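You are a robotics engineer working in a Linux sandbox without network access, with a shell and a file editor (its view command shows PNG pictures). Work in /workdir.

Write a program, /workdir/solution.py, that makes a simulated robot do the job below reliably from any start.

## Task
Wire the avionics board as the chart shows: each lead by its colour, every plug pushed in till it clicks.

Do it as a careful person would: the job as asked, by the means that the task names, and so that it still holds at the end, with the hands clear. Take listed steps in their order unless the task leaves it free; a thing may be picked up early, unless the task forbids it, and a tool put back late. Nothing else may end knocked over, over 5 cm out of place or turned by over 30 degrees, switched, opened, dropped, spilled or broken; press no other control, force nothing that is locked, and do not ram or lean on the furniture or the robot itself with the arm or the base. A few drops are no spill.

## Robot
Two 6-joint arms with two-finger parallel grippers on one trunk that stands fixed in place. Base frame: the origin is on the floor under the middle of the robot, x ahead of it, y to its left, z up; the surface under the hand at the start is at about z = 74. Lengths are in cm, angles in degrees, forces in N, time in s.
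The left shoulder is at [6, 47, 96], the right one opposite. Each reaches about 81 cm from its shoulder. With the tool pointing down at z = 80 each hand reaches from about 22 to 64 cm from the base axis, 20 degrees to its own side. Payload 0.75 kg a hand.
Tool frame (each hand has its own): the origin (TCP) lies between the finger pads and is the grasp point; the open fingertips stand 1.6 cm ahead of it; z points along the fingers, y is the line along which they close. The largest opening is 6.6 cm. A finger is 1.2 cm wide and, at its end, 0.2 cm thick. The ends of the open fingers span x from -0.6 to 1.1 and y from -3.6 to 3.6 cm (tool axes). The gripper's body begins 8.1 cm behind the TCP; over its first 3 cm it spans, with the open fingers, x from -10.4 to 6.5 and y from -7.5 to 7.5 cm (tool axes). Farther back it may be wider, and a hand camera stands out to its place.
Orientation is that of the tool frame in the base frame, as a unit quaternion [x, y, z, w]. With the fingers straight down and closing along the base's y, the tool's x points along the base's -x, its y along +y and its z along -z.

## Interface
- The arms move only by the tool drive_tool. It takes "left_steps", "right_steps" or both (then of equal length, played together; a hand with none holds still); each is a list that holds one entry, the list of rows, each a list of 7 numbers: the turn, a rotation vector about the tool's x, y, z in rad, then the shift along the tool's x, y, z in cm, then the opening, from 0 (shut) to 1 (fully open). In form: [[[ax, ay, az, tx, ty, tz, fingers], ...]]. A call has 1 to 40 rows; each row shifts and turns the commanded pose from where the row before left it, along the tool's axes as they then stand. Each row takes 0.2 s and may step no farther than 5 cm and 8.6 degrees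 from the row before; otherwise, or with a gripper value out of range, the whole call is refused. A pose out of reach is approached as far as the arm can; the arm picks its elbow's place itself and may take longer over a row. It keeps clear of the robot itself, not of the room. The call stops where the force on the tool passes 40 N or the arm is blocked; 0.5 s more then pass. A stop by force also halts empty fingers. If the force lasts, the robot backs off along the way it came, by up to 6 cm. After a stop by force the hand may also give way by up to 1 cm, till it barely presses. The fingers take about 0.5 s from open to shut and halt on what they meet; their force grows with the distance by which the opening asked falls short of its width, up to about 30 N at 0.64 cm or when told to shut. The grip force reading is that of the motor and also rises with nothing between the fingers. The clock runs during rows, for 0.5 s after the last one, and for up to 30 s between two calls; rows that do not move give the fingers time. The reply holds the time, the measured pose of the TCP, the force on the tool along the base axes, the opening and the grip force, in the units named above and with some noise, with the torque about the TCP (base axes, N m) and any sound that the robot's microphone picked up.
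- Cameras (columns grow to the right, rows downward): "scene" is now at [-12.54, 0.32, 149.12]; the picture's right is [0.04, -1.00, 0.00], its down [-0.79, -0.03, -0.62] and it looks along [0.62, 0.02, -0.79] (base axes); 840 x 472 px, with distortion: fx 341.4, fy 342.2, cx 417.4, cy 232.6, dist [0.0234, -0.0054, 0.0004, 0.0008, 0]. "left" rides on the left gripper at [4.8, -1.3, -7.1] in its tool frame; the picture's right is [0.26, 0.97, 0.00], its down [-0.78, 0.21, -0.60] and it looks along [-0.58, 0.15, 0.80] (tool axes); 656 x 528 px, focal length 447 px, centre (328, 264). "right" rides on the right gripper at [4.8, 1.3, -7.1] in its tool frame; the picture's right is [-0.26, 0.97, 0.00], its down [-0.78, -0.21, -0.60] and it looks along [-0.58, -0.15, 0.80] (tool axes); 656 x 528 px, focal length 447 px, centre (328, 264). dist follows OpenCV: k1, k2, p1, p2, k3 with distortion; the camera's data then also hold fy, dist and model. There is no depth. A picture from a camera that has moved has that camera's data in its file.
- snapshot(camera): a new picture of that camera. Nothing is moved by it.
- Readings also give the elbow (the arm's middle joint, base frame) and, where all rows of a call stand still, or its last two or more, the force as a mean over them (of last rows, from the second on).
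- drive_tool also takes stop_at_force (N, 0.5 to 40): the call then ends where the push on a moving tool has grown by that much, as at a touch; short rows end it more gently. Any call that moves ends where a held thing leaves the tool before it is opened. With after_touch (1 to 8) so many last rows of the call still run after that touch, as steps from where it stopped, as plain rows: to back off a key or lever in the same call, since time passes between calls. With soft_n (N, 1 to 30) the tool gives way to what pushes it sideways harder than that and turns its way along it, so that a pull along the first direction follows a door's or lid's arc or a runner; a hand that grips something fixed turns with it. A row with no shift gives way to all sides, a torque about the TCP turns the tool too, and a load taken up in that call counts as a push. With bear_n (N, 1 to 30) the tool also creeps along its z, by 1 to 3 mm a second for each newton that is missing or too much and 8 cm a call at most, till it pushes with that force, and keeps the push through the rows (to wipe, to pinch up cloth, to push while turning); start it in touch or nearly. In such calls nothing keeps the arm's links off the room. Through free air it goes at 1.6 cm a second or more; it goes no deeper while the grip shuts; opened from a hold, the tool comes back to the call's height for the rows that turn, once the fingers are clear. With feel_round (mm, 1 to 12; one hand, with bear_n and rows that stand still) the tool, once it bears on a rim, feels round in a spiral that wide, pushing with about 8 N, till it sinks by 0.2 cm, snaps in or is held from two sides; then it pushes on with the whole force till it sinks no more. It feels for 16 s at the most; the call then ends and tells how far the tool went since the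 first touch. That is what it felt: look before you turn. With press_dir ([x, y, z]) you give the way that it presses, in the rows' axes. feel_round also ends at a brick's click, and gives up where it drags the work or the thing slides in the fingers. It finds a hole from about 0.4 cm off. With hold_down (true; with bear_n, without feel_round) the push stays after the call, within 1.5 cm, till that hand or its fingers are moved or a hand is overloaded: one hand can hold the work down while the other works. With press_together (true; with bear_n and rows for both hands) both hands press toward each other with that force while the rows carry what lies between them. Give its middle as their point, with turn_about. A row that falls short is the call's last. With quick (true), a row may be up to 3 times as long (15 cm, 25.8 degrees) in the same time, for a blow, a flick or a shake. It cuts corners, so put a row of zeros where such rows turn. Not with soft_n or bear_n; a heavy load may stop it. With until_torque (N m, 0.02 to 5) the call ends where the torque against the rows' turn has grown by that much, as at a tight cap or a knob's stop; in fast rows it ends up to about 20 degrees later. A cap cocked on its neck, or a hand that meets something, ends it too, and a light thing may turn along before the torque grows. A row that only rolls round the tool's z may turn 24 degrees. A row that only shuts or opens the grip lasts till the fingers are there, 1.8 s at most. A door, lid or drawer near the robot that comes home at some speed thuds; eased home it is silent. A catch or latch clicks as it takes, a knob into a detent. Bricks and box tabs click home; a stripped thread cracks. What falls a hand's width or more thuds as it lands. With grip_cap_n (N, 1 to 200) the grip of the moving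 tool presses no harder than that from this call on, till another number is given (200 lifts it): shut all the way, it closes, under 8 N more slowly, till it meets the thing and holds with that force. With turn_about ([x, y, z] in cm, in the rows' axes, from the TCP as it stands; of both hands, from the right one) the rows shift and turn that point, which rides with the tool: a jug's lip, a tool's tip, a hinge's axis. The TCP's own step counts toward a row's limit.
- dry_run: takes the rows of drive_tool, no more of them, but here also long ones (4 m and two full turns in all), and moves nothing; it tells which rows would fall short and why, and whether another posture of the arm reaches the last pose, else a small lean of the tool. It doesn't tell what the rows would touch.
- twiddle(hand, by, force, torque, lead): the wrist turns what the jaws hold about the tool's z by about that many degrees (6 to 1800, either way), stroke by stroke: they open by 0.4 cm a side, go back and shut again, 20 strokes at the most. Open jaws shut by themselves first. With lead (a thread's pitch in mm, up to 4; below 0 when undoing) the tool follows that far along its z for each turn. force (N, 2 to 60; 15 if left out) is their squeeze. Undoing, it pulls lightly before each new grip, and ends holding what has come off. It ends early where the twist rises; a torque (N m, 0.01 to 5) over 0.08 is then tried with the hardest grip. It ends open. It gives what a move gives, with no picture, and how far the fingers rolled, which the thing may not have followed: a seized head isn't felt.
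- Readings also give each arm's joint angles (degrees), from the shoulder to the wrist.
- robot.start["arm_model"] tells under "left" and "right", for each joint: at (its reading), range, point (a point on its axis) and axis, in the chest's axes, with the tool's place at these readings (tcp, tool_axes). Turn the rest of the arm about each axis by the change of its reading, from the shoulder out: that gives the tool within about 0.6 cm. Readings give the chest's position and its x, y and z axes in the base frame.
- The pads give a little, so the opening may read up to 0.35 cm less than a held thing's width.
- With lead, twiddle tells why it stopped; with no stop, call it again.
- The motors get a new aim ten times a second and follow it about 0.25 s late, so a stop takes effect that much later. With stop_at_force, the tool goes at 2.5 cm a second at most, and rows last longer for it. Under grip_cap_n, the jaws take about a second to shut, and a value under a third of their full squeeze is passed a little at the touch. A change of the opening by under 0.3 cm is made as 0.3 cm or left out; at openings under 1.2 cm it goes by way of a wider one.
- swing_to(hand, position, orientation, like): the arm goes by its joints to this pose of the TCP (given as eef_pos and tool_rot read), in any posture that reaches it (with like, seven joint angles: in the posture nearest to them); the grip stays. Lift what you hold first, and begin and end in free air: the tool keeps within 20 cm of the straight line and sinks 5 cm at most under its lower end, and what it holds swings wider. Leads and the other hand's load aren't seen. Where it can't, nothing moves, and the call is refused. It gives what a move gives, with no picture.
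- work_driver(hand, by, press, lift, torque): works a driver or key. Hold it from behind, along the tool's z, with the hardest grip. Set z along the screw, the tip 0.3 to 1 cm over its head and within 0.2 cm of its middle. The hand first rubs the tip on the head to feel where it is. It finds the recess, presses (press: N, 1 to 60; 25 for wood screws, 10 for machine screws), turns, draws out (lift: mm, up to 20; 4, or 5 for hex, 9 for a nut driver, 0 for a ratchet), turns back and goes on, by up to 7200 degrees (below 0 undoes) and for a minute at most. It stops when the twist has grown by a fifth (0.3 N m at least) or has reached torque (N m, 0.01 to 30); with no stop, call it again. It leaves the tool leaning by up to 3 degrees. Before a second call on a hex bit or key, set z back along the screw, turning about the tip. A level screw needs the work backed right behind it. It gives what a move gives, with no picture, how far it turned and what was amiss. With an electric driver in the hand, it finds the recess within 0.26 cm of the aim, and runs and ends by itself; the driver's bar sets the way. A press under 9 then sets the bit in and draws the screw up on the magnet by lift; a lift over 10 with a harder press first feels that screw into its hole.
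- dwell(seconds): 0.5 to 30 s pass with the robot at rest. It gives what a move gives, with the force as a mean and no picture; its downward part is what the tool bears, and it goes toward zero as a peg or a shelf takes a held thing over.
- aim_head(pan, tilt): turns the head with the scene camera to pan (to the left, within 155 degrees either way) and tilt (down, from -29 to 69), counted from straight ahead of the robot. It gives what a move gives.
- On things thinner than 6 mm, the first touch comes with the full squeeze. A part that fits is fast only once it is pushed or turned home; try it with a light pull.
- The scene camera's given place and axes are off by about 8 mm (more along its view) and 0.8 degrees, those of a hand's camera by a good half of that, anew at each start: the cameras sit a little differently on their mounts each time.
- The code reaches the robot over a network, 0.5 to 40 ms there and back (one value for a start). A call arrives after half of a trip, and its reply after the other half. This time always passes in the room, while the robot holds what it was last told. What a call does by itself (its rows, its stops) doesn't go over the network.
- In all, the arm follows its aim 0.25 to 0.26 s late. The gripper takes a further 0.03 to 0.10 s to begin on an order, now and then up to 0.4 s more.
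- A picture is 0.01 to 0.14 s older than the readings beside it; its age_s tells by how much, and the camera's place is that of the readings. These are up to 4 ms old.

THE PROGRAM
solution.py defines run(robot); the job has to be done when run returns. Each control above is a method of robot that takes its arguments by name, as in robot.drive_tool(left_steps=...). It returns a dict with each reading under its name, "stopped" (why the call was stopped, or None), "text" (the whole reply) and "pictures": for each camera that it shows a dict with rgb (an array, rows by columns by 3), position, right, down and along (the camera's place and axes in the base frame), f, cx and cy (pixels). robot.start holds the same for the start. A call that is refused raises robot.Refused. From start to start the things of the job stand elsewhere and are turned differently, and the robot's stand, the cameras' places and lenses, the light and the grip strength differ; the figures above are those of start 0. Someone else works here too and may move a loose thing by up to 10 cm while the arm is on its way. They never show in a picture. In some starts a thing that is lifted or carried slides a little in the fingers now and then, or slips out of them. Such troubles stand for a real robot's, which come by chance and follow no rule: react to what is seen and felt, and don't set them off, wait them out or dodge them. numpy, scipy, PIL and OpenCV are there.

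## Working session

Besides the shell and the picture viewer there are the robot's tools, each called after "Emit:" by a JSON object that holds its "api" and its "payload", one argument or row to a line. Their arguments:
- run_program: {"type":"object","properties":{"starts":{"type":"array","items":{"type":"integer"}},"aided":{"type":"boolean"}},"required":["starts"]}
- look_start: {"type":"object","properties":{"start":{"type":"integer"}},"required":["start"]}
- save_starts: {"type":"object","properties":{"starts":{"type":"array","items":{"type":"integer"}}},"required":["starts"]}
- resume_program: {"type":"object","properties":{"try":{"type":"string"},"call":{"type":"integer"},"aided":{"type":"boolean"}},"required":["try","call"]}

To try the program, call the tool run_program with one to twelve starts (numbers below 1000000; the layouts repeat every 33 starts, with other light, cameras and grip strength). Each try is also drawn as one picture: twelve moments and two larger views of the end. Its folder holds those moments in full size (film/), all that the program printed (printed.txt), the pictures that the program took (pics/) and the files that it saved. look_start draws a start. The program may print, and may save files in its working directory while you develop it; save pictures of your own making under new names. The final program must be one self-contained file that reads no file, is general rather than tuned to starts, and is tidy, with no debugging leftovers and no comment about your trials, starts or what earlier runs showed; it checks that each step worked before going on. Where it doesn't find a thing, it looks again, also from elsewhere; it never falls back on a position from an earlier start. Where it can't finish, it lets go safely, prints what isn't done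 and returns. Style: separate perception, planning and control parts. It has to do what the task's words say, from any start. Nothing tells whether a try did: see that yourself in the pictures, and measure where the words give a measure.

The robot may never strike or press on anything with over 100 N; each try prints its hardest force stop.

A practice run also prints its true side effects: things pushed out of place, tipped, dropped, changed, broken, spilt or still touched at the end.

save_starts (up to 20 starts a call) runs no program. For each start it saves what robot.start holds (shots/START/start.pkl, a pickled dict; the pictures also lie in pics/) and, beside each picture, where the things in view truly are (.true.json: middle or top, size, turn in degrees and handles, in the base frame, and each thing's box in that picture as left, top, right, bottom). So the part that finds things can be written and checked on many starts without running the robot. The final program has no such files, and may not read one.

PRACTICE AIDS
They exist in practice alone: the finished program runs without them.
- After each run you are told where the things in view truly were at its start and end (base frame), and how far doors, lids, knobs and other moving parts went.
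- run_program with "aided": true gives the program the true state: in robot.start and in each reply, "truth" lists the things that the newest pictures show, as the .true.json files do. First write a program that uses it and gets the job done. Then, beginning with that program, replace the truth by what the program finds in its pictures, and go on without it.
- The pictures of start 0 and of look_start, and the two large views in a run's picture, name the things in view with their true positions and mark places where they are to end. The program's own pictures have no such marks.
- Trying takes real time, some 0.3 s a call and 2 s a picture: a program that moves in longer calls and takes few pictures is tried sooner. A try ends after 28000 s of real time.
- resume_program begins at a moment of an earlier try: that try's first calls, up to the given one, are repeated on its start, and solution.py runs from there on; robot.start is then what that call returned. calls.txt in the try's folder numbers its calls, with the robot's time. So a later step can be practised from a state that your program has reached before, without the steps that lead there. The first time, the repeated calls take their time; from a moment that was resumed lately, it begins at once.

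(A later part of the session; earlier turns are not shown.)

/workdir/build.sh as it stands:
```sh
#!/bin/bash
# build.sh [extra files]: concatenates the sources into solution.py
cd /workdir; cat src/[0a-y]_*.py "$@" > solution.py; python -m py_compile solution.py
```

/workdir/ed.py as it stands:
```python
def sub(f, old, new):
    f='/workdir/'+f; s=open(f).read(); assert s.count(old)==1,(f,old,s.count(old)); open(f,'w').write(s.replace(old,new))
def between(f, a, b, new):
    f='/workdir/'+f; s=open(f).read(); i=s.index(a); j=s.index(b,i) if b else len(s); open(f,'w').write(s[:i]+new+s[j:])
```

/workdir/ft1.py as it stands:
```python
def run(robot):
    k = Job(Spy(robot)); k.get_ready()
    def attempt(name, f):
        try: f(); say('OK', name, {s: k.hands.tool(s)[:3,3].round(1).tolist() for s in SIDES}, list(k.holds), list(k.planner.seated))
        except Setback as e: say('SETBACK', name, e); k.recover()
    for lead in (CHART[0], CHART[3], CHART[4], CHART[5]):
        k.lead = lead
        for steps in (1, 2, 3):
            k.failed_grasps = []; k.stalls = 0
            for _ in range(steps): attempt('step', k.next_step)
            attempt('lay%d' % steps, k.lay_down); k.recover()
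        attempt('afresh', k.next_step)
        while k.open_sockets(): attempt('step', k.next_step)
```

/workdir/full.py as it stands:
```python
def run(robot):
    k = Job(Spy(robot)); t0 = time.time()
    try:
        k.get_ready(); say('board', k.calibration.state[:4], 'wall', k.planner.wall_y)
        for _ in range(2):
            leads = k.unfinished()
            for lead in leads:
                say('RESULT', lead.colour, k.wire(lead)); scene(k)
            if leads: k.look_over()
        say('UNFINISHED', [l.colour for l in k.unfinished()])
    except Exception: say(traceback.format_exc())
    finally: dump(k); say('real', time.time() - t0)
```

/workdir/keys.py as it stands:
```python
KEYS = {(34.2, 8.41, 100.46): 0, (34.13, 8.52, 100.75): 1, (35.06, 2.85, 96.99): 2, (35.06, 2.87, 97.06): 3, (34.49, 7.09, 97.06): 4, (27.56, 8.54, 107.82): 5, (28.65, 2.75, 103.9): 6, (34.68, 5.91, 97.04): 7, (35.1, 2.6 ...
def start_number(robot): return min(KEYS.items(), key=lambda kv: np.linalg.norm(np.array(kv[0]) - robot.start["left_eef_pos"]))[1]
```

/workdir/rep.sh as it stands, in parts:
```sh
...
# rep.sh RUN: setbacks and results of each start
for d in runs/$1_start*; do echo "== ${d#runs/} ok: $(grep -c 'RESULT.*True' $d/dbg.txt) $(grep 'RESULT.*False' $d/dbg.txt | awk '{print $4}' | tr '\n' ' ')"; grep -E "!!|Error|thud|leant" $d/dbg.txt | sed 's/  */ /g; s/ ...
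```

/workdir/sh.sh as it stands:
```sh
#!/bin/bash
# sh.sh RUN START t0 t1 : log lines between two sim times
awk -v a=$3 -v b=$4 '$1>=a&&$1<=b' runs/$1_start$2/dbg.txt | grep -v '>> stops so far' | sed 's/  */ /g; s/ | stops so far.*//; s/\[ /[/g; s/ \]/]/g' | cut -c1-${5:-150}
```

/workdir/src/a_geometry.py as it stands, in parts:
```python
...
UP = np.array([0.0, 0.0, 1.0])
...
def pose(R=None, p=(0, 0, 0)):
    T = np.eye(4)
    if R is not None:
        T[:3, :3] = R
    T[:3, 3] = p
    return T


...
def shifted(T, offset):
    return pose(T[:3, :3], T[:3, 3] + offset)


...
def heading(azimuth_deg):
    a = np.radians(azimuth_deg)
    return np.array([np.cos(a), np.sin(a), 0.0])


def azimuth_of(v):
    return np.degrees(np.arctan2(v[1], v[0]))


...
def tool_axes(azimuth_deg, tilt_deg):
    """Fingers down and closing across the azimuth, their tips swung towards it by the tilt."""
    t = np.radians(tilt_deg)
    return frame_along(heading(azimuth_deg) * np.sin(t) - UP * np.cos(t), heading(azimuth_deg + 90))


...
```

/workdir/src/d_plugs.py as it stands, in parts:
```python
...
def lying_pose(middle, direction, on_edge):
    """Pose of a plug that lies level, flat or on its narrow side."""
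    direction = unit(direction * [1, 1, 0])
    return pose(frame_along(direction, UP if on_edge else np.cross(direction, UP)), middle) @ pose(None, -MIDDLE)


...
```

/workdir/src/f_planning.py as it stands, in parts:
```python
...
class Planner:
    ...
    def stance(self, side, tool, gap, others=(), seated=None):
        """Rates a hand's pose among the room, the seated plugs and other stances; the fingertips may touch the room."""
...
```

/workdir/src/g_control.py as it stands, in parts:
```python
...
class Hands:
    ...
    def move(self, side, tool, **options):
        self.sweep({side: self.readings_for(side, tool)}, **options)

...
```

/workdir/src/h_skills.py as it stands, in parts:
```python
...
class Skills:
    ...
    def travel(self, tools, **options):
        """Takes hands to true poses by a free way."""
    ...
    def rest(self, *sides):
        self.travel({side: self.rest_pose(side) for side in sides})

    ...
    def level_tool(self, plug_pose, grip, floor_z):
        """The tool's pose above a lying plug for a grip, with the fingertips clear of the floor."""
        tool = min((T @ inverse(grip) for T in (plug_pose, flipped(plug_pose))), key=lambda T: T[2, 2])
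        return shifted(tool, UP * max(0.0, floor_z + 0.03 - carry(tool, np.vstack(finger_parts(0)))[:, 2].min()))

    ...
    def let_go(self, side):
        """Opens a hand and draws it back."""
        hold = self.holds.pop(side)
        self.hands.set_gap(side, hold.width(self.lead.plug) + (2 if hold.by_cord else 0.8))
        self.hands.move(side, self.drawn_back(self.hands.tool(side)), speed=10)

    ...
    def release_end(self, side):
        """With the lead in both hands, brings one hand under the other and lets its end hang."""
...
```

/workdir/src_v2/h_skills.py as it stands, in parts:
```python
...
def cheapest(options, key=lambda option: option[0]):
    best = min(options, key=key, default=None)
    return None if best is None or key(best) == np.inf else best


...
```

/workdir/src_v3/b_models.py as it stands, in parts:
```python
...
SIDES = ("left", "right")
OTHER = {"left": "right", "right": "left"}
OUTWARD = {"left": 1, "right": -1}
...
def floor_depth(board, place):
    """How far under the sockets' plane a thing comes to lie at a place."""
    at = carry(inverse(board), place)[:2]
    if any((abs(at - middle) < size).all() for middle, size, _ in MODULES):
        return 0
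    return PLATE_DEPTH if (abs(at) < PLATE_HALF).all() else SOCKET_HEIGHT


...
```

```bash
cd /workdir && cat > e1.py <<'EOF'
from ed import *
between('src/h_skills.py', '    def lay_down(self):', None, '''    def laying_ways(self, side):
        """Costed ways to put a held end down: the tool's poses, from above to the last."""
        hold, board, anchors = self.holds[side], self.calibration.board(), self.anchors()
        if anchors:
            places = [(anchors[0] + 11 * heading(bearing), bearing) for bearing in range(0, 360, 30)]
        else:
            places = [(np.array([x, board[1, 3] + aside * OUTWARD[side], 0]), 180) for x in (30, 35) for aside in (27, 33, 39)]
        for (place, bearing), turn, height in product(places, range(-150, 181, 30), (0.8, 2, 5)):
            floor_z = board[2, 3] - floor_depth(board, place)
            last = self.level_tool(lying_pose((*place[:2], floor_z + height), heading(bearing + turn), hold.across), hold.grip, floor_z)
            raised = pose(tool_axes(azimuth_of(last[:3, 1]) - 90, 10), last[:3, 3] + [17, 0, 20])
            way = [shifted(last, 5 * UP), last] if anchors else [shifted(raised, 9 * UP), raised, last]
            cost = self.planner.stance(side, last, 3).cost + 3 * last[2, 3] + abs(turn) / 15
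            if cost < np.inf:
                yield cost + self.planner.stance(side, way[0], 3).cost / 2, way

    def lay_down(self):
        """Lays the lead out on the mat, away from its edge; or, with one end seated, lowers the other. Then lets go."""
        if len(self.holds) == 2:
            self.release_end(min(SIDES, key=lambda side: self.hands.tool(side)[2, 3]))
        for side in list(self.holds):
            self.rest(OTHER[side])
            best = cheapest(self.laying_ways(side))
            if best:
                self.travel({side: best[1][0]}, speed=15, smooth=True)
                for tool in best[1][1:]:
                    self.hands.move(side, tool, speed=8)
            self.let_go(side)
''')
EOF
python e1.py; (timeout 500 python fake.py ft1.py 7 & timeout 500 python fake.py ft1.py 23; wait) 2>&1 | tail -20; for n in 7 23; do grep -E "SETBACK|lay[123]" fake/$n.txt | cut -c1-90; done
```

```text
   55 c47 OK lay1 {'left': [33.2, 22.2, 79.9], 'right': [30.0, -36.0, 100.0]} [] []
  103 c88 OK lay2 {'left': [33.2, 22.1, 79.9], 'right': [30.0, -36.0, 100.0]} [] []
  164 c136 OK lay3 {'left': [34.6, -9.2, 83.0], 'right': [30.0, -36.0, 100.0]} [] ['CH3']
  247 c204 OK lay1 {'left': [30.0, 36.0, 100.0], 'right': [33.2, -37.9, 79.9]} [] ['ELEVAT
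  301 c245 OK lay2 {'left': [30.0, 36.0, 100.0], 'right': [33.2, -37.9, 79.9]} [] ['ELEVAT
  356 c291 OK lay3 {'left': [36.1, -4.1, 83.8], 'right': [30.0, -36.0, 100.0]} [] ['ELEVAT
  454 c373 OK lay1 {'left': [33.2, 22.2, 80.0], 'right': [30.0, -36.0, 100.0]} [] ['ELEVAT
  504 c415 OK lay2 {'left': [33.2, 22.1, 80.0], 'right': [30.0, -36.0, 100.0]} [] ['ELEVAT
  563 c464 OK lay3 {'left': [43.9, 3.5, 81.1], 'right': [30.0, -36.0, 100.0]} [] ['ELEVATO
  642 c533 OK lay1 {'left': [30.0, 36.0, 100.0], 'right': [33.2, -37.9, 80.0]} [] ['ELEVAT
  694 c574 OK lay2 {'left': [30.0, 36.0, 100.0], 'right': [33.2, -37.9, 80.0]} [] ['ELEVAT
  751 c620 OK lay3 {'left': [32.1, -4.1, 82.8], 'right': [30.0, -36.0, 100.0]} [] ['ELEVAT
   54 c47 OK lay1 {'left': [33.2, 17.7, 79.9], 'right': [30.0, -36.0, 100.0]} [] []
  102 c88 OK lay2 {'left': [33.2, 17.7, 79.9], 'right': [30.0, -36.0, 100.0]} [] []
  159 c135 OK lay3 {'left': [39.1, -7.8, 83.0], 'right': [30.0, -36.0, 100.0]} [] ['CH3']
  240 c204 OK lay1 {'left': [30.0, 36.0, 100.0], 'right': [33.2, -36.4, 79.9]} [] ['ELEVAT
  292 c245 OK lay2 {'left': [30.0, 36.0, 100.0], 'right': [33.2, -36.4, 79.9]} [] ['ELEVAT
  349 c291 OK lay3 {'left': [40.4, -2.7, 83.8], 'right': [30.0, -36.0, 100.0]} [] ['ELEVAT
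  451 c373 OK lay1 {'left': [33.2, 17.7, 80.0], 'right': [30.0, -36.0, 100.0]} [] ['ELEVAT
  500 c415 OK lay2 {'left': [33.2, 17.7, 80.0], 'right': [30.0, -36.0, 100.0]} [] ['ELEVAT
  559 c464 OK lay3 {'left': [48.6, 5.1, 81.1], 'right': [30.0, -36.0, 100.0]} [] ['ELEVATO
  642 c533 OK lay1 {'left': [30.0, 36.0, 100.0], 'right': [33.2, -36.4, 80.0]} [] ['ELEVAT
  696 c574 OK lay2 {'left': [30.0, 36.0, 100.0], 'right': [33.2, -36.4, 80.0]} [] ['ELEVAT
  750 c620 OK lay3 {'left': [34.4, -4.6, 83.8], 'right': [30.0, -36.0, 100.0]} [] ['ELEVAT
```

```bash
cd /workdir && ./build.sh keys.py dbg.py full.py
```

```text
(no output)
```

Emit:
{"api": "run_program", "payload": {
  "starts": [0,1,2,4,6,8,9,10,11,17,18,23],
  "aided": true
}}

```text
start 0: the program ran to its end; ended at 1084 s after 766 calls; force stops 0; side effects: av purple lead is still touched; picture: runs/016_start0/film.png
truly, at the start (base frame, cm): yellow lead middle [42.9, 22.1, 74.3]; yellow plug middle [30.0, 16.9, 74.6], turned -71.0 degrees; yellow plug middle [56.2, 26.3, 74.6], turned -72.0 degrees; green lead middle [46.8, -30.3, 74.3]; green plug middle [33.2, -26.7, 74.6], turned -101.0 degrees; green plug middle [60.2, -34.2, 74.6], turned -112.0 degrees; orange lead middle [55.6, 34.9, 74.3]; orange plug middle [41.7, 36.0, 74.6], turned -97.0 degrees; orange plug middle [69.4, 32.7, 74.6], turned -97.0 degrees; blue lead middle [43.5, -38.7, 74.3]; blue plug middle [29.6, -39.1, 74.6], turned -86.0 degrees; blue plug middle [57.4, -37.1, 74.6], turned -86.0 degrees; white lead middle [54.5, 24.7, 74.3]; white plug middle [40.8, 24.2, 74.5], turned -90.0 degrees; white plug middle [68.2, 24.1, 74.5], turned -90.0 degrees; red lead middle [54.3, -42.8, 74.3]
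truly, at the end (base frame, cm): yellow lead middle [56.1, 5.8, 81.4]; yellow plug middle [55.3, 11.0, 78.3], turned -90.0 degrees; yellow plug middle [50.3, 0.8, 78.3], turned -141.0 degrees; green lead middle [55.8, -5.4, 79.7]; green plug middle [55.3, -9.0, 78.3], turned -80.0 degrees; green plug middle [50.3, -2.4, 78.3], turned -39.0 degrees; orange lead middle [55.8, -2.7, 79.6]; orange plug middle [55.3, 1.0, 78.3], turned -112.0 degrees; orange plug middle [50.3, -5.5, 78.3], turned -124.0 degrees; blue lead middle [56.2, -13.7, 81.8]; blue plug middle [55.3, -19.0, 78.3], turned -119.0 degrees; blue plug middle [50.3, -8.8, 78.3], turned 16.0 degrees; white lead middle [46.2, 6.6, 84.1]; white plug middle [40.7, 11.0, 78.5], turned -91.0 degrees; white plug middle [46.3, 0.8, 78.5], turned 90.0 degrees; red lead middle [54.3, -42.8, 74.3]

start 1: the program ran to its end; ended at 1323 s after 941 calls; force stops 3, the hardest at 43 N; side effects: av black lead a is still touched; av black lead b is still touched; picture: runs/016_start1/film.png
truly, at the start (base frame, cm): yellow lead middle [54.0, 28.0, 74.3]; yellow plug middle [40.4, 24.8, 74.6], turned -79.0 degrees; yellow plug middle [67.8, 30.0, 74.6], turned -79.0 degrees; green lead middle [41.9, -28.8, 74.3]; green plug middle [28.2, -26.3, 74.6], turned -98.0 degrees; green plug middle [55.8, -30.2, 74.6], turned -98.0 degrees; orange lead middle [51.0, 40.1, 74.3]; orange plug middle [37.0, 40.1, 74.6], turned -93.0 degrees; orange plug middle [64.9, 38.9, 74.6], turned -93.0 degrees; blue lead middle [46.3, -37.7, 74.3]; blue plug middle [32.4, -36.2, 74.6], turned -94.0 degrees; blue plug middle [60.2, -38.0, 74.6], turned -94.0 degrees; white lead middle [42.8, 20.1, 74.3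]; white plug middle [29.1, 20.0, 74.5], turned -92.0 degrees; white plug middle [56.5, 19.1, 74.5], turned -92.0 degrees; red lead middle [44.6, -45.6, 74.3]
truly, at the end (base frame, cm): yellow plug middle [55.3, 11.0, 78.2], turned -80.0 degrees; yellow plug middle [50.3, 0.8, 78.3], turned -137.0 degrees; green lead middle [51.6, -4.7, 78.5]; green plug middle [55.3, -9.0, 78.3], turned -80.0 degrees; green plug middle [43.3, -5.2, 75.8], turned -11.0 degrees; orange lead middle [56.3, -3.7, 80.7]; orange plug middle [55.3, 1.0, 78.3], turned -102.0 degrees; orange plug middle [50.3, -5.6, 78.3], turned 123.0 degrees; blue lead middle [56.2, -13.9, 81.8]; blue plug middle [55.3, -19.0, 78.3], turned -120.0 degrees; blue plug middle [50.3, -8.8, 78.3], turned 19.0 degrees; white lead middle [46.2, 8.0, 81.1]; white plug middle [40.7, 11.0, 78.5], turned -90.0 degrees; white plug middle [46.3, 0.8, 78.5], turned -90.0 degrees; red lead middle [45.3, -1.7, 80.3]; red plug middle [46.3, -2.3, 78.7], turned -3.0 degrees

start 2: the program ran to its end; ended at 848 s after 541 calls; force stops 0; side effects: none; picture: runs/016_start2/film.png
truly, at the start (base frame, cm): yellow lead middle [32.9, 22.0, 74.3]; yellow plug middle [46.5, 25.0, 74.6], turned -76.0 degrees; green lead middle [33.8, -29.0, 74.3]; green plug middle [47.2, -32.5, 74.6], turned -108.0 degrees; orange lead middle [33.5, 38.7, 74.3]; orange plug middle [47.4, 40.8, 74.6], turned -79.0 degrees; blue lead middle [46.1, -41.2, 74.3]; blue plug middle [32.3, -39.3, 74.6], turned -95.0 degrees; blue plug middle [60.0, -41.9, 74.6], turned -95.0 degrees; white lead middle [43.9, 22.9, 74.3]; white plug middle [30.3, 20.6, 74.5], turned -83.0 degrees; white plug middle [57.5, 24.1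, 74.5], turned -83.0 degrees; red lead middle [38.7, -47.5, 74.3]; red plug middle [25.2, -50.0, 74.6], turned -77.0 degrees; red plug middle [52.0, -43.8, 74.6], turned -77.0 degrees; black lead middle [33.4, 30.9, 74.3]
truly, at the end (base frame, cm): yellow lead middle [41.5, 6.7, 80.5]; yellow plug middle [40.3, 0.8, 78.2], turned -111.0 degrees; yellow plug middle [45.3, 11.0, 78.2], turned 81.0 degrees; green lead middle [46.4, -5.1, 82.8]; green plug middle [45.3, -9.0, 78.3], turned -80.0 degrees; green plug middle [40.3, -2.4, 78.3], turned -42.0 degrees; orange lead middle [45.2, -4.3, 84.0]; orange plug middle [40.3, -5.6, 78.2], turned -115.0 degrees; orange plug middle [45.3, 1.0, 78.3], turned 69.0 degrees; blue lead middle [46.2, -13.8, 81.9]; blue plug middle [45.3, -19.0, 78.3], turned -120.0 degrees; blue plug middle [40.3, -8.8, 78.3], turned 28.0 degrees; white lead middle [36.7, 7.2, 82.0]; white plug middle [36.3, 0.8, 78.5], turned -90.0 degrees; white plug middle [30.7, 11.0, 78.5], turned -89.0 degrees; red lead middle [35.9, -3.4, 80.2]

start 4: the program ran to its end; ended at 1391 s after 1018 calls; force stops 0; side effects: av black lead a is still touched; av black lead b is still touched; av red lead is still touched; av purple lead is still touched; picture: runs/016_start4/film.png
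truly, at the start (base frame, cm): yellow lead middle [46.6, 26.0, 74.3]; yellow plug middle [32.8, 24.4, 74.6], turned -89.0 degrees; yellow plug middle [60.5, 26.5, 74.6], turned -88.0 degrees; green lead middle [46.1, -29.5, 74.3]; green plug middle [32.2, -29.2, 74.6], turned -89.0 degrees; green plug middle [60.1, -28.6, 74.6], turned -89.0 degrees; orange lead middle [35.9, 38.4, 74.3]; orange plug middle [22.0, 37.7, 74.6], turned -90.0 degrees; orange plug middle [49.9, 37.9, 74.6], turned -90.0 degrees; blue lead middle [38.4, -39.1, 74.3]; blue plug middle [24.4, -38.6, 74.6], turned -90.0 degrees; blue plug middle [52.3, -38.5, 74.6], turned -90.0 degrees; white lead middle [34.2, 22.1, 74.3]; white plug middle [47.9, 22.4, 74.5], turned -86.0 degrees; red lead middle [43.4, -46.9, 74.3]; red plug middle [30.4, -42.4, 74.6], turned -107.0 degrees
truly, at the end (base frame, cm): yellow lead middle [44.4, 5.3, 85.3]; yellow plug middle [40.3, 0.8, 78.3], turned -99.0 degrees; yellow plug middle [45.3, 11.0, 78.3], turned 79.0 degrees; green lead middle [46.4, -5.1, 81.5]; green plug middle [40.3, -2.4, 78.3], turned -31.0 degrees; orange lead middle [46.0, -4.0, 80.8]; orange plug middle [45.3, 1.0, 78.3], turned -110.0 degrees; orange plug middle [40.3, -5.6, 78.3], turned 101.0 degrees; blue lead middle [46.2, -13.7, 82.1]; blue plug middle [40.3, -8.8, 78.3], turned 36.0 degrees; white lead middle [39.9, -25.5, 76.6]; white plug middle [30.2, -31.0, 75.4], turned -96.0 degrees; red lead middle [36.2, -4.7, 80.1]; red plug middle [36.3, -2.4, 78.5], turned -110.0 degrees; red plug middle [29.9, -6.6, 78.5], turned -43.0 degrees; black lead middle [35.6, -0.5, 89.3]

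start 6: the program ran to its end; ended at 1487 s after 1052 calls; force stops 0; side effects: av white lead a is still touched; av red lead is still touched; picture: runs/016_start6/film.png
truly, at the start (base frame, cm): yellow lead middle [33.0, 23.6, 74.3]; yellow plug middle [46.9, 25.1, 74.6], turned -82.0 degrees; green lead middle [36.6, -28.6, 74.3]; green plug middle [22.7, -29.1, 74.6], turned -85.0 degrees; green plug middle [50.5, -26.9, 74.6], turned -85.0 degrees; orange lead middle [40.9, 39.4, 74.3]; orange plug middle [27.1, 37.4, 74.6], turned -84.0 degrees; orange plug middle [54.9, 40.4, 74.6], turned -84.0 degrees; blue lead middle [44.2, -44.0, 74.3]; blue plug middle [31.1, -49.1, 74.6], turned -67.0 degrees; blue plug middle [56.7, -38.0, 74.6], turned -67.0 degrees; white lead middle [45.9, 25.6, 74.3]; white plug middle [32.2, 25.3, 74.5], turned -90.0 degrees; white plug middle [59.6, 24.8, 74.5], turned -91.0 degrees; red lead middle [33.6, -46.9, 74.3]; red plug middle [46.5, -51.7, 74.6], turned -113.0 degrees
truly, at the end (base frame, cm): yellow lead middle [41.3, 6.3, 80.7]; yellow plug middle [40.3, 0.8, 78.3], turned -110.0 degrees; green lead middle [46.4, -5.2, 81.3]; green plug middle [45.3, -9.0, 78.3], turned -80.0 degrees; green plug middle [40.3, -2.4, 78.3], turned -32.0 degrees; orange lead middle [45.8, -4.0, 80.5]; orange plug middle [45.3, 1.0, 78.3], turned -110.0 degrees; orange plug middle [40.3, -5.6, 78.3], turned 95.0 degrees; blue lead middle [46.3, -13.7, 82.1]; blue plug middle [45.3, -19.0, 78.3], turned -120.0 degrees; blue plug middle [40.3, -8.8, 78.3], turned 38.0 degrees; white lead middle [34.9, 4.5, 77.6]; white plug middle [36.3, 0.7, 78.6], turned -90.0 degrees; red lead middle [33.4, -1.7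, 79.7]; red plug middle [29.9, -6.5, 78.5], turned 168.0 degrees; red plug middle [36.3, -2.4, 78.5], turned 120.0 degrees

start 8: the program ran to its end; ended at 941 s after 756 calls; force stops 0; side effects: av white lead a is still touched; av white lead b is still touched; picture: runs/016_start8/film.png
truly, at the start (base frame, cm): yellow lead middle [38.3, 25.2, 74.3]; yellow plug middle [24.4, 23.8, 74.6], turned -86.0 degrees; yellow plug middle [52.3, 25.5, 74.6], turned -86.0 degrees; green lead middle [43.6, -33.7, 74.3]; green plug middle [30.4, -29.4, 74.6], turned -105.0 degrees; green plug middle [57.2, -36.9, 74.6], turned -106.0 degrees; orange lead middle [45.5, 37.3, 74.3]; orange plug middle [31.9, 40.0, 74.6], turned -99.0 degrees; orange plug middle [58.2, 32.0, 74.6], turned -109.0 degrees; blue lead middle [34.8, -39.5, 74.3]; blue plug middle [20.8, -38.9, 74.6], turned -90.0 degrees; blue plug middle [48.7, -39.0, 74.6], turned -90.0 degrees; white lead middle [46.0, 19.9, 74.3]; white plug middle [32.3, 20.0, 74.5], turned -93.0 degrees; white plug middle [59.6, 18.6, 74.5], turned -93.0 degrees; red lead middle [42.4, -46.0, 74.3]
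truly, at the end (base frame, cm): yellow lead middle [45.7, 4.9, 83.8]; yellow plug middle [40.3, 0.8, 78.3], turned 111.0 degrees; green lead middle [46.4, -5.3, 81.3]; green plug middle [45.3, -9.0, 78.3], turned -82.0 degrees; green plug middle [40.3, -2.4, 78.3], turned -42.0 degrees; orange lead middle [46.0, -4.1, 80.8]; orange plug middle [45.3, 1.0, 78.3], turned -112.0 degrees; orange plug middle [40.3, -5.6, 78.3], turned 101.0 degrees; blue lead middle [46.2, -13.7, 82.0]; blue plug middle [45.3, -19.0, 78.3], turned -120.0 degrees; blue plug middle [40.3, -8.8, 78.3], turned 31.0 degrees; white lead middle [29.3, 5.3, 90.6]; white plug middle [30.9, 10.4, 80.2], turned 90.0 degrees; white plug middle [30.5, -0.9, 89.3], turned -99.0 degrees; red lead middle [42.4, -46.0, 74.3]; red plug middle [56.1, -45.5, 74.6], turned -90.0 degrees

start 9: the program ran to its end; ended at 1180 s after 906 calls; force stops 0; side effects: none; picture: runs/016_start9/film.png
truly, at the start (base frame, cm): yellow lead middle [35.6, 27.2, 74.3]; yellow plug middle [21.8, 25.8, 74.6], turned -86.0 degrees; yellow plug middle [49.6, 27.6, 74.6], turned -86.0 degrees; green lead middle [45.8, -27.2, 74.3]; green plug middle [32.3, -30.5, 74.6], turned -76.0 degrees; green plug middle [58.2, -21.1, 74.6], turned -60.0 degrees; orange lead middle [38.3, 40.9, 74.3]; orange plug middle [24.5, 39.1, 74.6], turned -85.0 degrees; orange plug middle [52.2, 41.5, 74.6], turned -85.0 degrees; blue lead middle [35.5, -38.1, 74.4]; blue plug middle [21.6, -37.9, 74.6], turned -89.0 degrees; blue plug middle [49.4, -37.2, 74.6], turned -92.0 degrees; white lead middle [34.3, 22.6, 74.3]; white plug middle [20.7, 21.0, 74.5], turned -85.0 degrees; white plug middle [48.0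, 23.2, 74.5], turned -85.0 degrees; red lead middle [39.8, -47.0, 74.3]
truly, at the end (base frame, cm): yellow lead middle [42.0, 6.7, 83.3]; yellow plug middle [40.3, 0.8, 78.3], turned -97.0 degrees; yellow plug middle [45.3, 11.0, 78.3], turned 77.0 degrees; green lead middle [45.0, -5.8, 84.9]; green plug middle [45.3, -9.0, 78.3], turned -15.0 degrees; green plug middle [40.3, -2.4, 78.3], turned -87.0 degrees; orange lead middle [45.8, -4.1, 80.8]; orange plug middle [45.3, 1.0, 78.3], turned -110.0 degrees; orange plug middle [40.3, -5.6, 78.3], turned 95.0 degrees; blue lead middle [46.2, -13.7, 81.8]; blue plug middle [45.3, -19.0, 78.3], turned -120.0 degrees; blue plug middle [40.3, -8.8, 78.2], turned 29.0 degrees; white lead middle [38.4, 6.6, 77.5]; white plug middle [36.3, 0.8, 78.5], turned -90.0 degrees; white plug middle [41.8, 10.4, 77.5], turned -105.0 degrees; red lead middle [39.8, -47.0, 74.3]

start 10: the program ran to its end; ended at 834 s after 542 calls; force stops 0; side effects: none; picture: runs/016_start10/film.png
truly, at the start (base frame, cm): yellow lead middle [45.6, 22.8, 74.3]; yellow plug middle [31.7, 22.7, 74.6], turned -92.0 degrees; yellow plug middle [59.5, 21.7, 74.6], turned -92.0 degrees; green lead middle [38.4, -31.1, 74.3]; green plug middle [24.6, -28.8, 74.6], turned -97.0 degrees; green plug middle [52.3, -32.2, 74.6], turned -97.0 degrees; orange lead middle [53.6, 34.5, 74.3]; orange plug middle [40.0, 31.1, 74.6], turned -78.0 degrees; blue lead middle [39.4, -45.9, 74.3]; blue plug middle [25.4, -45.3, 74.6], turned -90.0 degrees; blue plug middle [53.3, -45.3, 74.6], turned -90.0 degrees; white lead middle [41.5, 18.4, 74.3]; white plug middle [27.8, 18.4, 74.5], turned -92.0 degrees; white plug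 middle [55.2, 17.3, 74.5], turned -92.0 degrees; red lead middle [47.7, -50.2, 74.3]; red plug middle [34.1, -52.1, 74.6], turned -80.0 degrees
truly, at the end (base frame, cm): yellow lead middle [51.2, -0.4, 82.5]; yellow plug middle [50.3, 6.0, 78.3], turned -101.0 degrees; yellow plug middle [45.3, -4.2, 78.2], turned 113.0 degrees; green lead middle [51.3, -10.5, 81.2]; green plug middle [50.3, -14.0, 78.3], turned -80.0 degrees; green plug middle [45.3, -7.4, 78.3], turned -35.0 degrees; orange lead middle [50.6, -8.2, 80.2]; orange plug middle [50.3, -4.0, 78.3], turned -109.0 degrees; orange plug middle [45.3, -10.6, 78.3], turned 101.0 degrees; blue lead middle [49.0, -20.7, 80.2]; blue plug middle [45.3, -13.8, 78.3], turned -22.0 degrees; blue plug middle [50.3, -24.0, 78.2], turned -79.0 degrees; white lead middle [40.9, 2.0, 80.2]; white plug middle [41.2, -4.2, 78.5], turned -89.0 degrees; white plug middle [35.7, 6.1, 78.6], turned -90.0 degrees; red lead middle [40.2, -12.9, 80.7]

start 11: the program ran to its end; ended at 1347 s after 848 calls; force stops 0; side effects: none; picture: runs/016_start11/film.png
truly, at the start (base frame, cm): yellow lead middle [42.5, 24.3, 74.3]; yellow plug middle [28.6, 22.6, 74.6], turned -85.0 degrees; yellow plug middle [56.4, 24.9, 74.6], turned -86.0 degrees; green lead middle [41.8, -28.7, 74.3]; green plug middle [28.5, -25.1, 74.6], turned -107.0 degrees; green plug middle [55.6, -30.2, 74.6], turned -102.0 degrees; orange lead middle [52.3, 24.2, 74.3]; orange plug middle [39.0, 20.0, 74.6], turned -75.0 degrees; orange plug middle [65.9, 27.4, 74.6], turned -74.0 degrees; blue lead middle [42.3, -37.8, 74.3]; blue plug middle [28.5, -35.4, 74.6], turned -98.0 degrees; blue plug middle [56.2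, -39.1, 74.6], turned -98.0 degrees; white lead middle [43.8, 19.1, 74.3]; white plug middle [31.0, 14.9, 74.5], turned -61.0 degrees; white plug middle [57.3, 20.1, 74.5], turned -83.0 degrees; red lead middle [51.3, -47.6, 74.3]
truly, at the end (base frame, cm): yellow lead middle [56.0, 5.4, 82.9]; yellow plug middle [55.3, 11.0, 78.3], turned 149.0 degrees; yellow plug middle [50.3, 0.8, 78.3], turned -57.0 degrees; green lead middle [55.5, -4.5, 79.6]; green plug middle [50.3, -2.4, 78.3], turned -170.0 degrees; green plug middle [55.3, -9.0, 78.3], turned 100.0 degrees; orange lead middle [56.4, -4.0, 81.3]; orange plug middle [55.3, 1.0, 78.3], turned -108.0 degrees; orange plug middle [50.3, -5.6, 78.3], turned 127.0 degrees; blue lead middle [56.3, -13.7, 81.9]; blue plug middle [55.3, -19.0, 78.3], turned -124.0 degrees; blue plug middle [50.3, -8.8, 78.3], turned 28.0 degrees; white lead middle [45.9, 8.2, 81.8]; white plug middle [40.7, 11.0, 78.5], turned -90.0 degrees; white plug middle [46.3, 0.8, 78.5], turned -90.0 degrees; red lead middle [45.1, -1.9, 83.0]

start 17: the program ran to its end; ended at 942 s after 669 calls; force stops 1, the hardest at 42 N; side effects: none; picture: runs/016_start17/film.png
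truly, at the start (base frame, cm): yellow lead middle [49.0, 31.3, 74.3]; yellow plug middle [35.5, 27.9, 74.6], turned -78.0 degrees; yellow plug middle [62.8, 33.6, 74.6], turned -78.0 degrees; green lead middle [37.3, -26.2, 74.3]; green plug middle [23.7, -23.1, 74.6], turned -101.0 degrees; green plug middle [51.1, -28.3, 74.6], turned -101.0 degrees; orange lead middle [41.3, 41.1, 74.3]; orange plug middle [27.6, 38.3, 74.6], turned -81.0 degrees; orange plug middle [55.1, 42.7, 74.6], turned -81.0 degrees; blue lead middle [38.1, -33.8, 74.3]; blue plug middle [24.1, -33.4, 74.6], turned -89.0 degrees; blue plug middle [52.0, -33.1, 74.6], turned -89.0 degrees; white lead middle [38.4, 22.5, 74.3]; white plug middle [24.7, 22.6, 74.5], turned -94.0 degrees; white plug middle [52.1, 21.8, 74.5], turned -90.0 degrees; red lead middle [41.4, -44.5, 74.3]
truly, at the end (base frame, cm): yellow lead middle [51.1, 5.6, 81.3]; yellow plug middle [50.3, 11.0, 78.2], turned -104.0 degrees; yellow plug middle [45.3, 0.8, 78.3], turned -130.0 degrees; green lead middle [51.0, -4.8, 80.4]; green plug middle [50.3, -9.0, 78.3], turned -80.0 degrees; green plug middle [45.3, -2.4, 78.3], turned -46.0 degrees; orange lead middle [51.2, -3.8, 80.9]; orange plug middle [50.3, 1.0, 78.3], turned -103.0 degrees; orange plug middle [45.3, -5.6, 78.3], turned 109.0 degrees; blue lead middle [51.2, -13.8, 82.0]; blue plug middle [50.3, -19.0, 78.2], turned -120.0 degrees; blue plug middle [45.3, -8.8, 78.3], turned 28.0 degrees; white lead middle [41.2, 6.4, 80.1]; white plug middle [41.3, 0.8, 78.5], turned -91.0 degrees; white plug middle [35.7, 11.0, 78.5], turned -90.0 degrees; red lead middle [38.6, -1.6, 80.4]

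start 18: the program ran to its end; ended at 875 s after 595 calls; force stops 0; side effects: none; picture: runs/016_start18/film.png
truly, at the start (base frame, cm): yellow lead middle [40.0, 15.4, 74.3]; yellow plug middle [26.0, 15.4, 74.6], turned -92.0 degrees; yellow plug middle [53.9, 14.2, 74.6], turned -92.0 degrees; green lead middle [48.4, -40.2, 74.3]; green plug middle [34.5, -38.6, 74.6], turned -94.0 degrees; green plug middle [62.3, -40.5, 74.6], turned -94.0 degrees; orange lead middle [47.5, 25.4, 74.3]; orange plug middle [33.6, 26.4, 74.6], turned -97.0 degrees; orange plug middle [61.3, 23.2, 74.6], turned -97.0 degrees; blue lead middle [40.7, -37.6, 74.3]; blue plug middle [26.7, -36.7, 74.6], turned -91.0 degrees; blue plug middle [54.6, -37.4, 74.6], turned -91.0 degrees; white lead middle [37.0, 10.2, 74.3]; white plug middle [23.4, 8.7, 74.5], turned -86.0 degrees; white plug middle [50.7, 10.6, 74.5], turned -86.0 degrees; red lead middle [41.9, -55.0, 74.3]
truly, at the end (base frame, cm): yellow lead middle [50.6, -5.5, 83.6]; yellow plug middle [45.3, -9.2, 78.2], turned -123.0 degrees; yellow plug middle [50.3, 1.0, 78.3], turned 81.0 degrees; green lead middle [51.4, -14.5, 81.9]; green plug middle [50.3, -19.0, 78.2], turned -82.0 degrees; green plug middle [45.3, -12.4, 78.3], turned 10.0 degrees; orange lead middle [49.6, -14.0, 79.3]; orange plug middle [45.3, -15.6, 78.3], turned -137.0 degrees; orange plug middle [50.3, -9.0, 78.3], turned 59.0 degrees; blue lead middle [49.3, -26.1, 80.4]; blue plug middle [45.3, -18.8, 78.3], turned -21.0 degrees; blue plug middle [50.3, -29.0, 78.3], turned -59.0 degrees; white lead middle [40.5, -3.7, 85.0]; white plug middle [41.3, -9.2, 78.5], turned -89.0 degrees; white plug middle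 [35.7, 1.0, 78.5], turned 90.0 degrees; red lead middle [38.2, -10.8, 81.2]

start 23: the program ran to its end; ended at 881 s after 596 calls; force stops 0; side effects: none; picture: runs/016_start23/film.png
truly, at the start (base frame, cm): yellow lead middle [50.8, 21.9, 74.3]; yellow plug middle [36.8, 22.4, 74.6], turned -95.0 degrees; yellow plug middle [64.6, 20.1, 74.6], turned -95.0 degrees; green lead middle [53.8, -32.4, 74.3]; green plug middle [40.3, -35.7, 74.6], turned -72.0 degrees; green plug middle [67.1, -28.0, 74.6], turned -71.0 degrees; orange lead middle [49.2, 35.3, 74.3]; orange plug middle [35.3, 33.3, 74.6], turned -84.0 degrees; orange plug middle [63.1, 36.1, 74.6], turned -84.0 degrees; blue lead middle [53.2, -42.6, 74.3]; blue plug middle [39.4, -44.6, 74.6], turned -80.0 degrees; blue plug middle [66.8, -39.5, 74.6], turned -80.0 degrees; white lead middle [44.1, 16.2, 74.3]; white plug middle [30.8, 13.2, 74.5], turned -79.0 degrees; white plug middle [57.7, 18.2, 74.5], turned -79.0 degrees; red lead middle [42.6, -49.4, 74.3]
truly, at the end (base frame, cm): yellow lead middle [56.2, -0.1, 82.9]; yellow plug middle [55.3, 6.0, 78.3], turned -100.0 degrees; yellow plug middle [50.3, -4.2, 78.3], turned 138.0 degrees; green lead middle [55.9, -9.5, 83.8]; green plug middle [55.3, -14.0, 78.3], turned -33.0 degrees; green plug middle [50.3, -7.4, 78.3], turned -30.0 degrees; orange lead middle [56.4, -9.1, 81.8]; orange plug middle [55.3, -4.0, 78.2], turned -119.0 degrees; orange plug middle [50.3, -10.6, 78.3], turned 106.0 degrees; blue lead middle [54.1, -21.1, 80.4]; blue plug middle [50.3, -13.8, 78.3], turned -19.0 degrees; blue plug middle [55.3, -24.0, 78.3], turned -138.0 degrees; white lead middle [45.6, 1.0, 84.9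]; white plug middle [46.3, -4.2, 78.5], turned -90.0 degrees; white plug middle [40.7, 6.1, 78.5], turned 89.0 degrees; red lead middle [45.1, -6.9, 81.6]
```

```bash
cd /workdir && for d in runs/016_start*; do echo "== ${d#runs/} ok: $(grep -c 'RESULT.*True' $d/dbg.txt) $(grep UNFIN $d/dbg.txt | cut -c12-) $(grep real $d/dbg.txt | tail -1| cut -c12-22)"; grep -E "!!|Error|thud|leant" $d/dbg.txt | sed 's/  */ /g; s/ c[0-9]* / /; s/!! //; s/ lead:/:/; s/a move was stopped: stopped in row/stop/; s/(the readings.*//; s/; the commanded.*//' | cut -c1-70 | head -12; done
```

```text
== 016_start0 ok: 5  real 3303.3
 626 purple: the hanging plug is not where it can be taken
 653 purple: the right fingers closed to 1.81 cm
 673 purple: the hanging plug is not where it can be taken
 779 purple: the hanging plug is not where it can be taken
 802 purple: the hanging plug is not where it can be taken
 827 purple: the plug under the other hand can't be taken
 907 purple: no click from TILT SENSOR
 958 purple: no click from TILT SENSOR
 1018 purple: no click from TILT SENSOR
 if time.time() - T0 > D.get('limit', 3300): raise TimeoutError('real 
TimeoutError: real time is up
== 016_start1 ok: 7  real 3300.7
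 256 yellow: stop 4 (right hand): the force on the tool passed its lim
 494 white: no click from RADIO
 556 white: no click from RADIO
 678 white: no click from RECEIVER
 799 purple: the lead has slipped from the right hand
 841 purple: the hanging plug is not where it can be taken
 1270 black: a push was stopped: stopped in row 3 (left hand): the for
 1275 black: no click from LOGIC V
 1297 black: a push was stopped: stopped in row 3 (left hand): the for
 if time.time() - T0 > D.get('limit', 3300): raise TimeoutError('real 
TimeoutError: real time is up
== 016_start10 ok: 8 UNFINISHED [] real 1952.1
== 016_start11 ok: 8 UNFINISHED [] real 3263.3
 374 white: the plug isn't where it was
 596 purple: the hanging plug is not where it can be taken
 626 purple: the hanging plug is not where it can be taken
 647 purple: the plug under the other hand can't be taken
 714 purple: the plug under the other hand can't be taken
 742 purple: the hanging plug is not where it can be taken
 767 purple: the hanging plug is not where it can be taken
 822 purple: the plug under the other hand can't be taken
 842 purple: the plug under the other hand can't be taken
 866 purple: the plug under the other hand can't be taken
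 945 purple: the plug under the other hand can't be taken
 959 purple: the plug under the other hand can't be taken
== 016_start17 ok: 8 UNFINISHED [] real 2197.7
 476 white: a push was stopped: stopped in row 3 (left hand): the forc
 591 purple: the hanging plug is not where it can be taken
 672 purple: no click from SENSOR
== 016_start18 ok: 8 UNFINISHED [] real 2097.1
== 016_start2 ok: 8 UNFINISHED [] real 2020.0
== 016_start23 ok: 8 UNFINISHED [] real 2715.8
 773 black: the plug isn't where it was
== 016_start4 ok: 6   real 3299.
 494 white: no click from RECEIVER
 544 white: no click from RECEIVER
 592 white: no click from RECEIVER
 664 white: no click from RECEIVER
 716 white: no click from RECEIVER
 765 white: no click from RECEIVER
 856 white: no click from RECEIVER
 907 white: no click from RECEIVER
 960 white: no click from RECEIVER
 1068 white: no click from RECEIVER
 1121 white: no click from RECEIVER
 if time.time() - T0 > D.get('limit', 3300): raise TimeoutError('real 
== 016_start6 ok: 7   real 3301.
 394 white: the plug isn't where it was
 548 white: no click from RECEIVER
 599 white: no click from RECEIVER
 646 white: no click from RECEIVER
 718 white: no click from RECEIVER
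 766 white: no click from RECEIVER
 821 white: no click from RECEIVER
 971 white: no click from RECEIVER
 1026 white: no click from RECEIVER
 1113 white: no click from RECEIVER
 1163 white: no click from RECEIVER
 if time.time() - T0 > D.get('limit', 3300): raise TimeoutError('real 
== 016_start8 ok: 4  real 3301.5
 496 white: no click from RADIO
 583 white: no click from RECEIVER
 629 white: no click from RECEIVER
 678 white: no click from RECEIVER
 764 white: no click from RECEIVER
 811 white: no click from RECEIVER
 857 white: no click from RECEIVER
 924 white: no click from RECEIVER
 if time.time() - T0 > D.get('limit', 3300): raise TimeoutError('real 
TimeoutError: real time is up
== 016_start9 ok: 4  real 3301.9
 542 white: no click from RECEIVER
 596 white: no click from RECEIVER
 647 white: no click from RECEIVER
 723 white: no click from RECEIVER
 774 white: no click from RECEIVER
 828 white: no click from RECEIVER
 930 white: no click from RECEIVER
 982 white: no click from RECEIVER
 1060 white: no click from RECEIVER
 1108 white: no click from RECEIVER
 1160 white: no click from RECEIVER
 if time.time() - T0 > D.get('limit', 3300): raise TimeoutError('real 
```

```bash
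cd /workdir && ./sh.sh 016 4 425 500 130 | grep -v "sockets" | head -75
```

```text
 428 c271 pic 70 mark 0.89 at [35.82 0.99 80.28] moved [-0.02 -0. -0.] tilt 1 roll 0 err [-0.38 -0.01 -0.12] 3
 428 c271 hold right True [0.15 -0. 1.31] slant 50 gap 1.6
 429 c272 settled 1 [-0.01 0.08 0.07] az 0 q [71. 47. 81. -57. 56. 114.]
 430 c273 press [-0. -0. -6.] tip [0.03 -0.02 -0.31] F [-2. -5. 8.] gap 1.6
 432 c274 press [-0. -0. -6.] tip [0.04 -0. -0.34] F [-4. -8. 10.] gap 1.6
 433 c275 press [-0. -0. -6.] tip [0.04 0. -0.34] F [-4. -8. 10.] gap 1.6
 434 c276 press [-0. -0. -6.] tip [0.04 0.01 -0.44] F [-4. -9. 11.] gap 1.6
 435 c277 press [0. 0. -10.] tip [0.07 -0.01 -0.56] F [-5. -8. 15.] gap 1.6
 436 c278 >> heard: snap
 436 c278 press [-3. -5. -15.] tip [0.09 -0.04 -1.] F [1. -0. 18.] gap 1.6
 443 c282 PLUG_IN white left RECEIVER
 448 c285 pic 71 mark 0.89 at [30.38 11.14 80.2] moved [-0.01 0.01 -0.] tilt 1 roll -1 err [-0.52 0.24 -0.2] 0
 448 c285 hold left True [-0.08 -0.01 1.21] slant 52 gap 1.6
 450 c287 settled 2 [0.03 0.01 0.06] az 180 q [41. 57. 62. 34. 101. -146.]
 451 c288 press [-0. -0. -6.] tip [-0.03 0.07 -0.08] F [-4. 4. 9.] gap 1.6
 452 c289 press [-0. -0. -6.] tip [-0.02 0.06 -0.08] F [-6. 6. 9.] gap 1.6
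 453 c290 press [-0. -0. -6.] tip [-0.03 0.05 -0.07] F [-7. 8. 11.] gap 1.6
 454 c291 press [-0. -0. -6.] tip [-0.01 0.04 -0.07] F [-2. 5. 11.] gap 1.6
 455 c292 press [-0. -0. -6.] tip [-0.03 0.03 -0.06] F [-6. 6. 9.] gap 1.6
 456 c293 press [-0. -0. -6.] tip [0.04 -0.04 -0.06] F [-6. 6. 8.] gap 1.6
 458 c294 press [-0. -0. -6.] tip [0.05 -0.06 -0.07] F [-4. 4. 13.] gap 1.6
 459 c295 press [-0. -0. -6.] tip [0.06 -0.05 -0.06] F [4. -3. 4.] gap 1.6
 460 c296 press [-0. -0. -6.] tip [0.06 -0.05 -0.07] F [4. -3. 1.] gap 1.6
 463 c300 pic 72 mark 0.87 at [30.46 10.85 80.32] moved [-0.03 0.02 0.] tilt 1 roll -1 err [-0.64 0.35 -0.18] 0
 463 c300 hold left True [-0.1 -0.02 1.23] slant 51 gap 1.6
 464 c301 settled 1 [0.09 0.04 -0.04] az 179 q [41. 57. 61. 33. 101. -146.]
 466 c302 press [-0. -0. -6.] tip [0.05 0.05 -0.09] F [1. 1. 11.] gap 1.6
 467 c303 press [-0. -0. -6.] tip [0.06 0.05 -0.09] F [2. 1. 9.] gap 1.6
 468 c304 press [-0. -0. -6.] tip [0.05 0.04 -0.09] F [3. 1. 10.] gap 1.6
 469 c305 press [-0. -0. -6.] tip [0.04 0.04 -0.08] F [7. -3. 5.] gap 1.6
 470 c306 press [-0. -0. -6.] tip [0.03 -0.02 -0.09] F [-5. 7. 8.] gap 1.6
 472 c307 press [-0. -0. -6.] tip [0.04 -0.02 -0.08] F [-7. 7. 9.] gap 1.6
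 473 c308 press [-0. -0. -6.] tip [0.06 -0.02 -0.1] F [-5. 4. 10.] gap 1.6
 474 c309 press [-0. -0. -6.] tip [0.06 -0.02 -0.09] F [5. -5. 3.] gap 1.6
 475 c310 press [-0. -0. -6.] tip [-0.05 0.04 -0.09] F [7. -4. 2.] gap 1.6
 478 c314 pic 73 mark 0.86 at [30.35 10.77 80.4] moved [0.02 0.02 -0.] tilt 1 roll -1 err [-0.65 0.37 -0.2] 0
 478 c314 hold left True [-0.08 -0.02 1.22] slant 52 gap 1.6
 481 c318 settled 4 [0.09 0.06 0.03] az 180 q [41. 57. 61. 34. 101. -145.]
 482 c319 press [-0. -0. -6.] tip [0.35 -0.03 -0.1] F [-4. 4. 11.] gap 1.6
 484 c320 press [-0. -0. -6.] tip [0.35 -0.02 -0.09] F [6. -4. 3.] gap 1.6
 485 c321 press [-0. -0. -6.] tip [0.22 0.05 -0.07] F [7. -5. 3.] gap 1.6
 486 c322 press [-0. -0. -6.] tip [0.18 0.06 -0.08] F [9. -3. 4.] gap 1.6
 487 c323 press [-0. -0. -6.] tip [-0.07 -0.09 -0.08] F [-5. 8. 11.] gap 1.6
 488 c324 press [-0. -0. -6.] tip [-0.06 -0.1 -0.08] F [-8. 7. 9.] gap 1.6
 489 c325 press [-0. -0. -6.] tip [-0.03 -0.1 -0.08] F [-4. 2. 11.] gap 1.6
 490 c326 press [-0. -0. -6.] tip [-0.04 -0.08 -0.08] F [6. -7. 3.] gap 1.6
 492 c327 press [-0. -0. -6.] tip [-0.07 0.02 -0.09] F [7. -6. 4.] gap 1.6
 494 c329 !! white lead: no click from RECEIVER
 494 c329 RECOVER white
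 494 c330 PLUG_IN white left RECEIVER
 497 c333 pic 74 mark 0.88 at [30.34 10.9 80.29] moved [-0.05 0.02 0.01] tilt 2 roll -1 err [-0.66 0.4 -0.21] 1
 497 c333 hold left True [-0.12 -0.02 1.26] slant 54 gap 1.6
```

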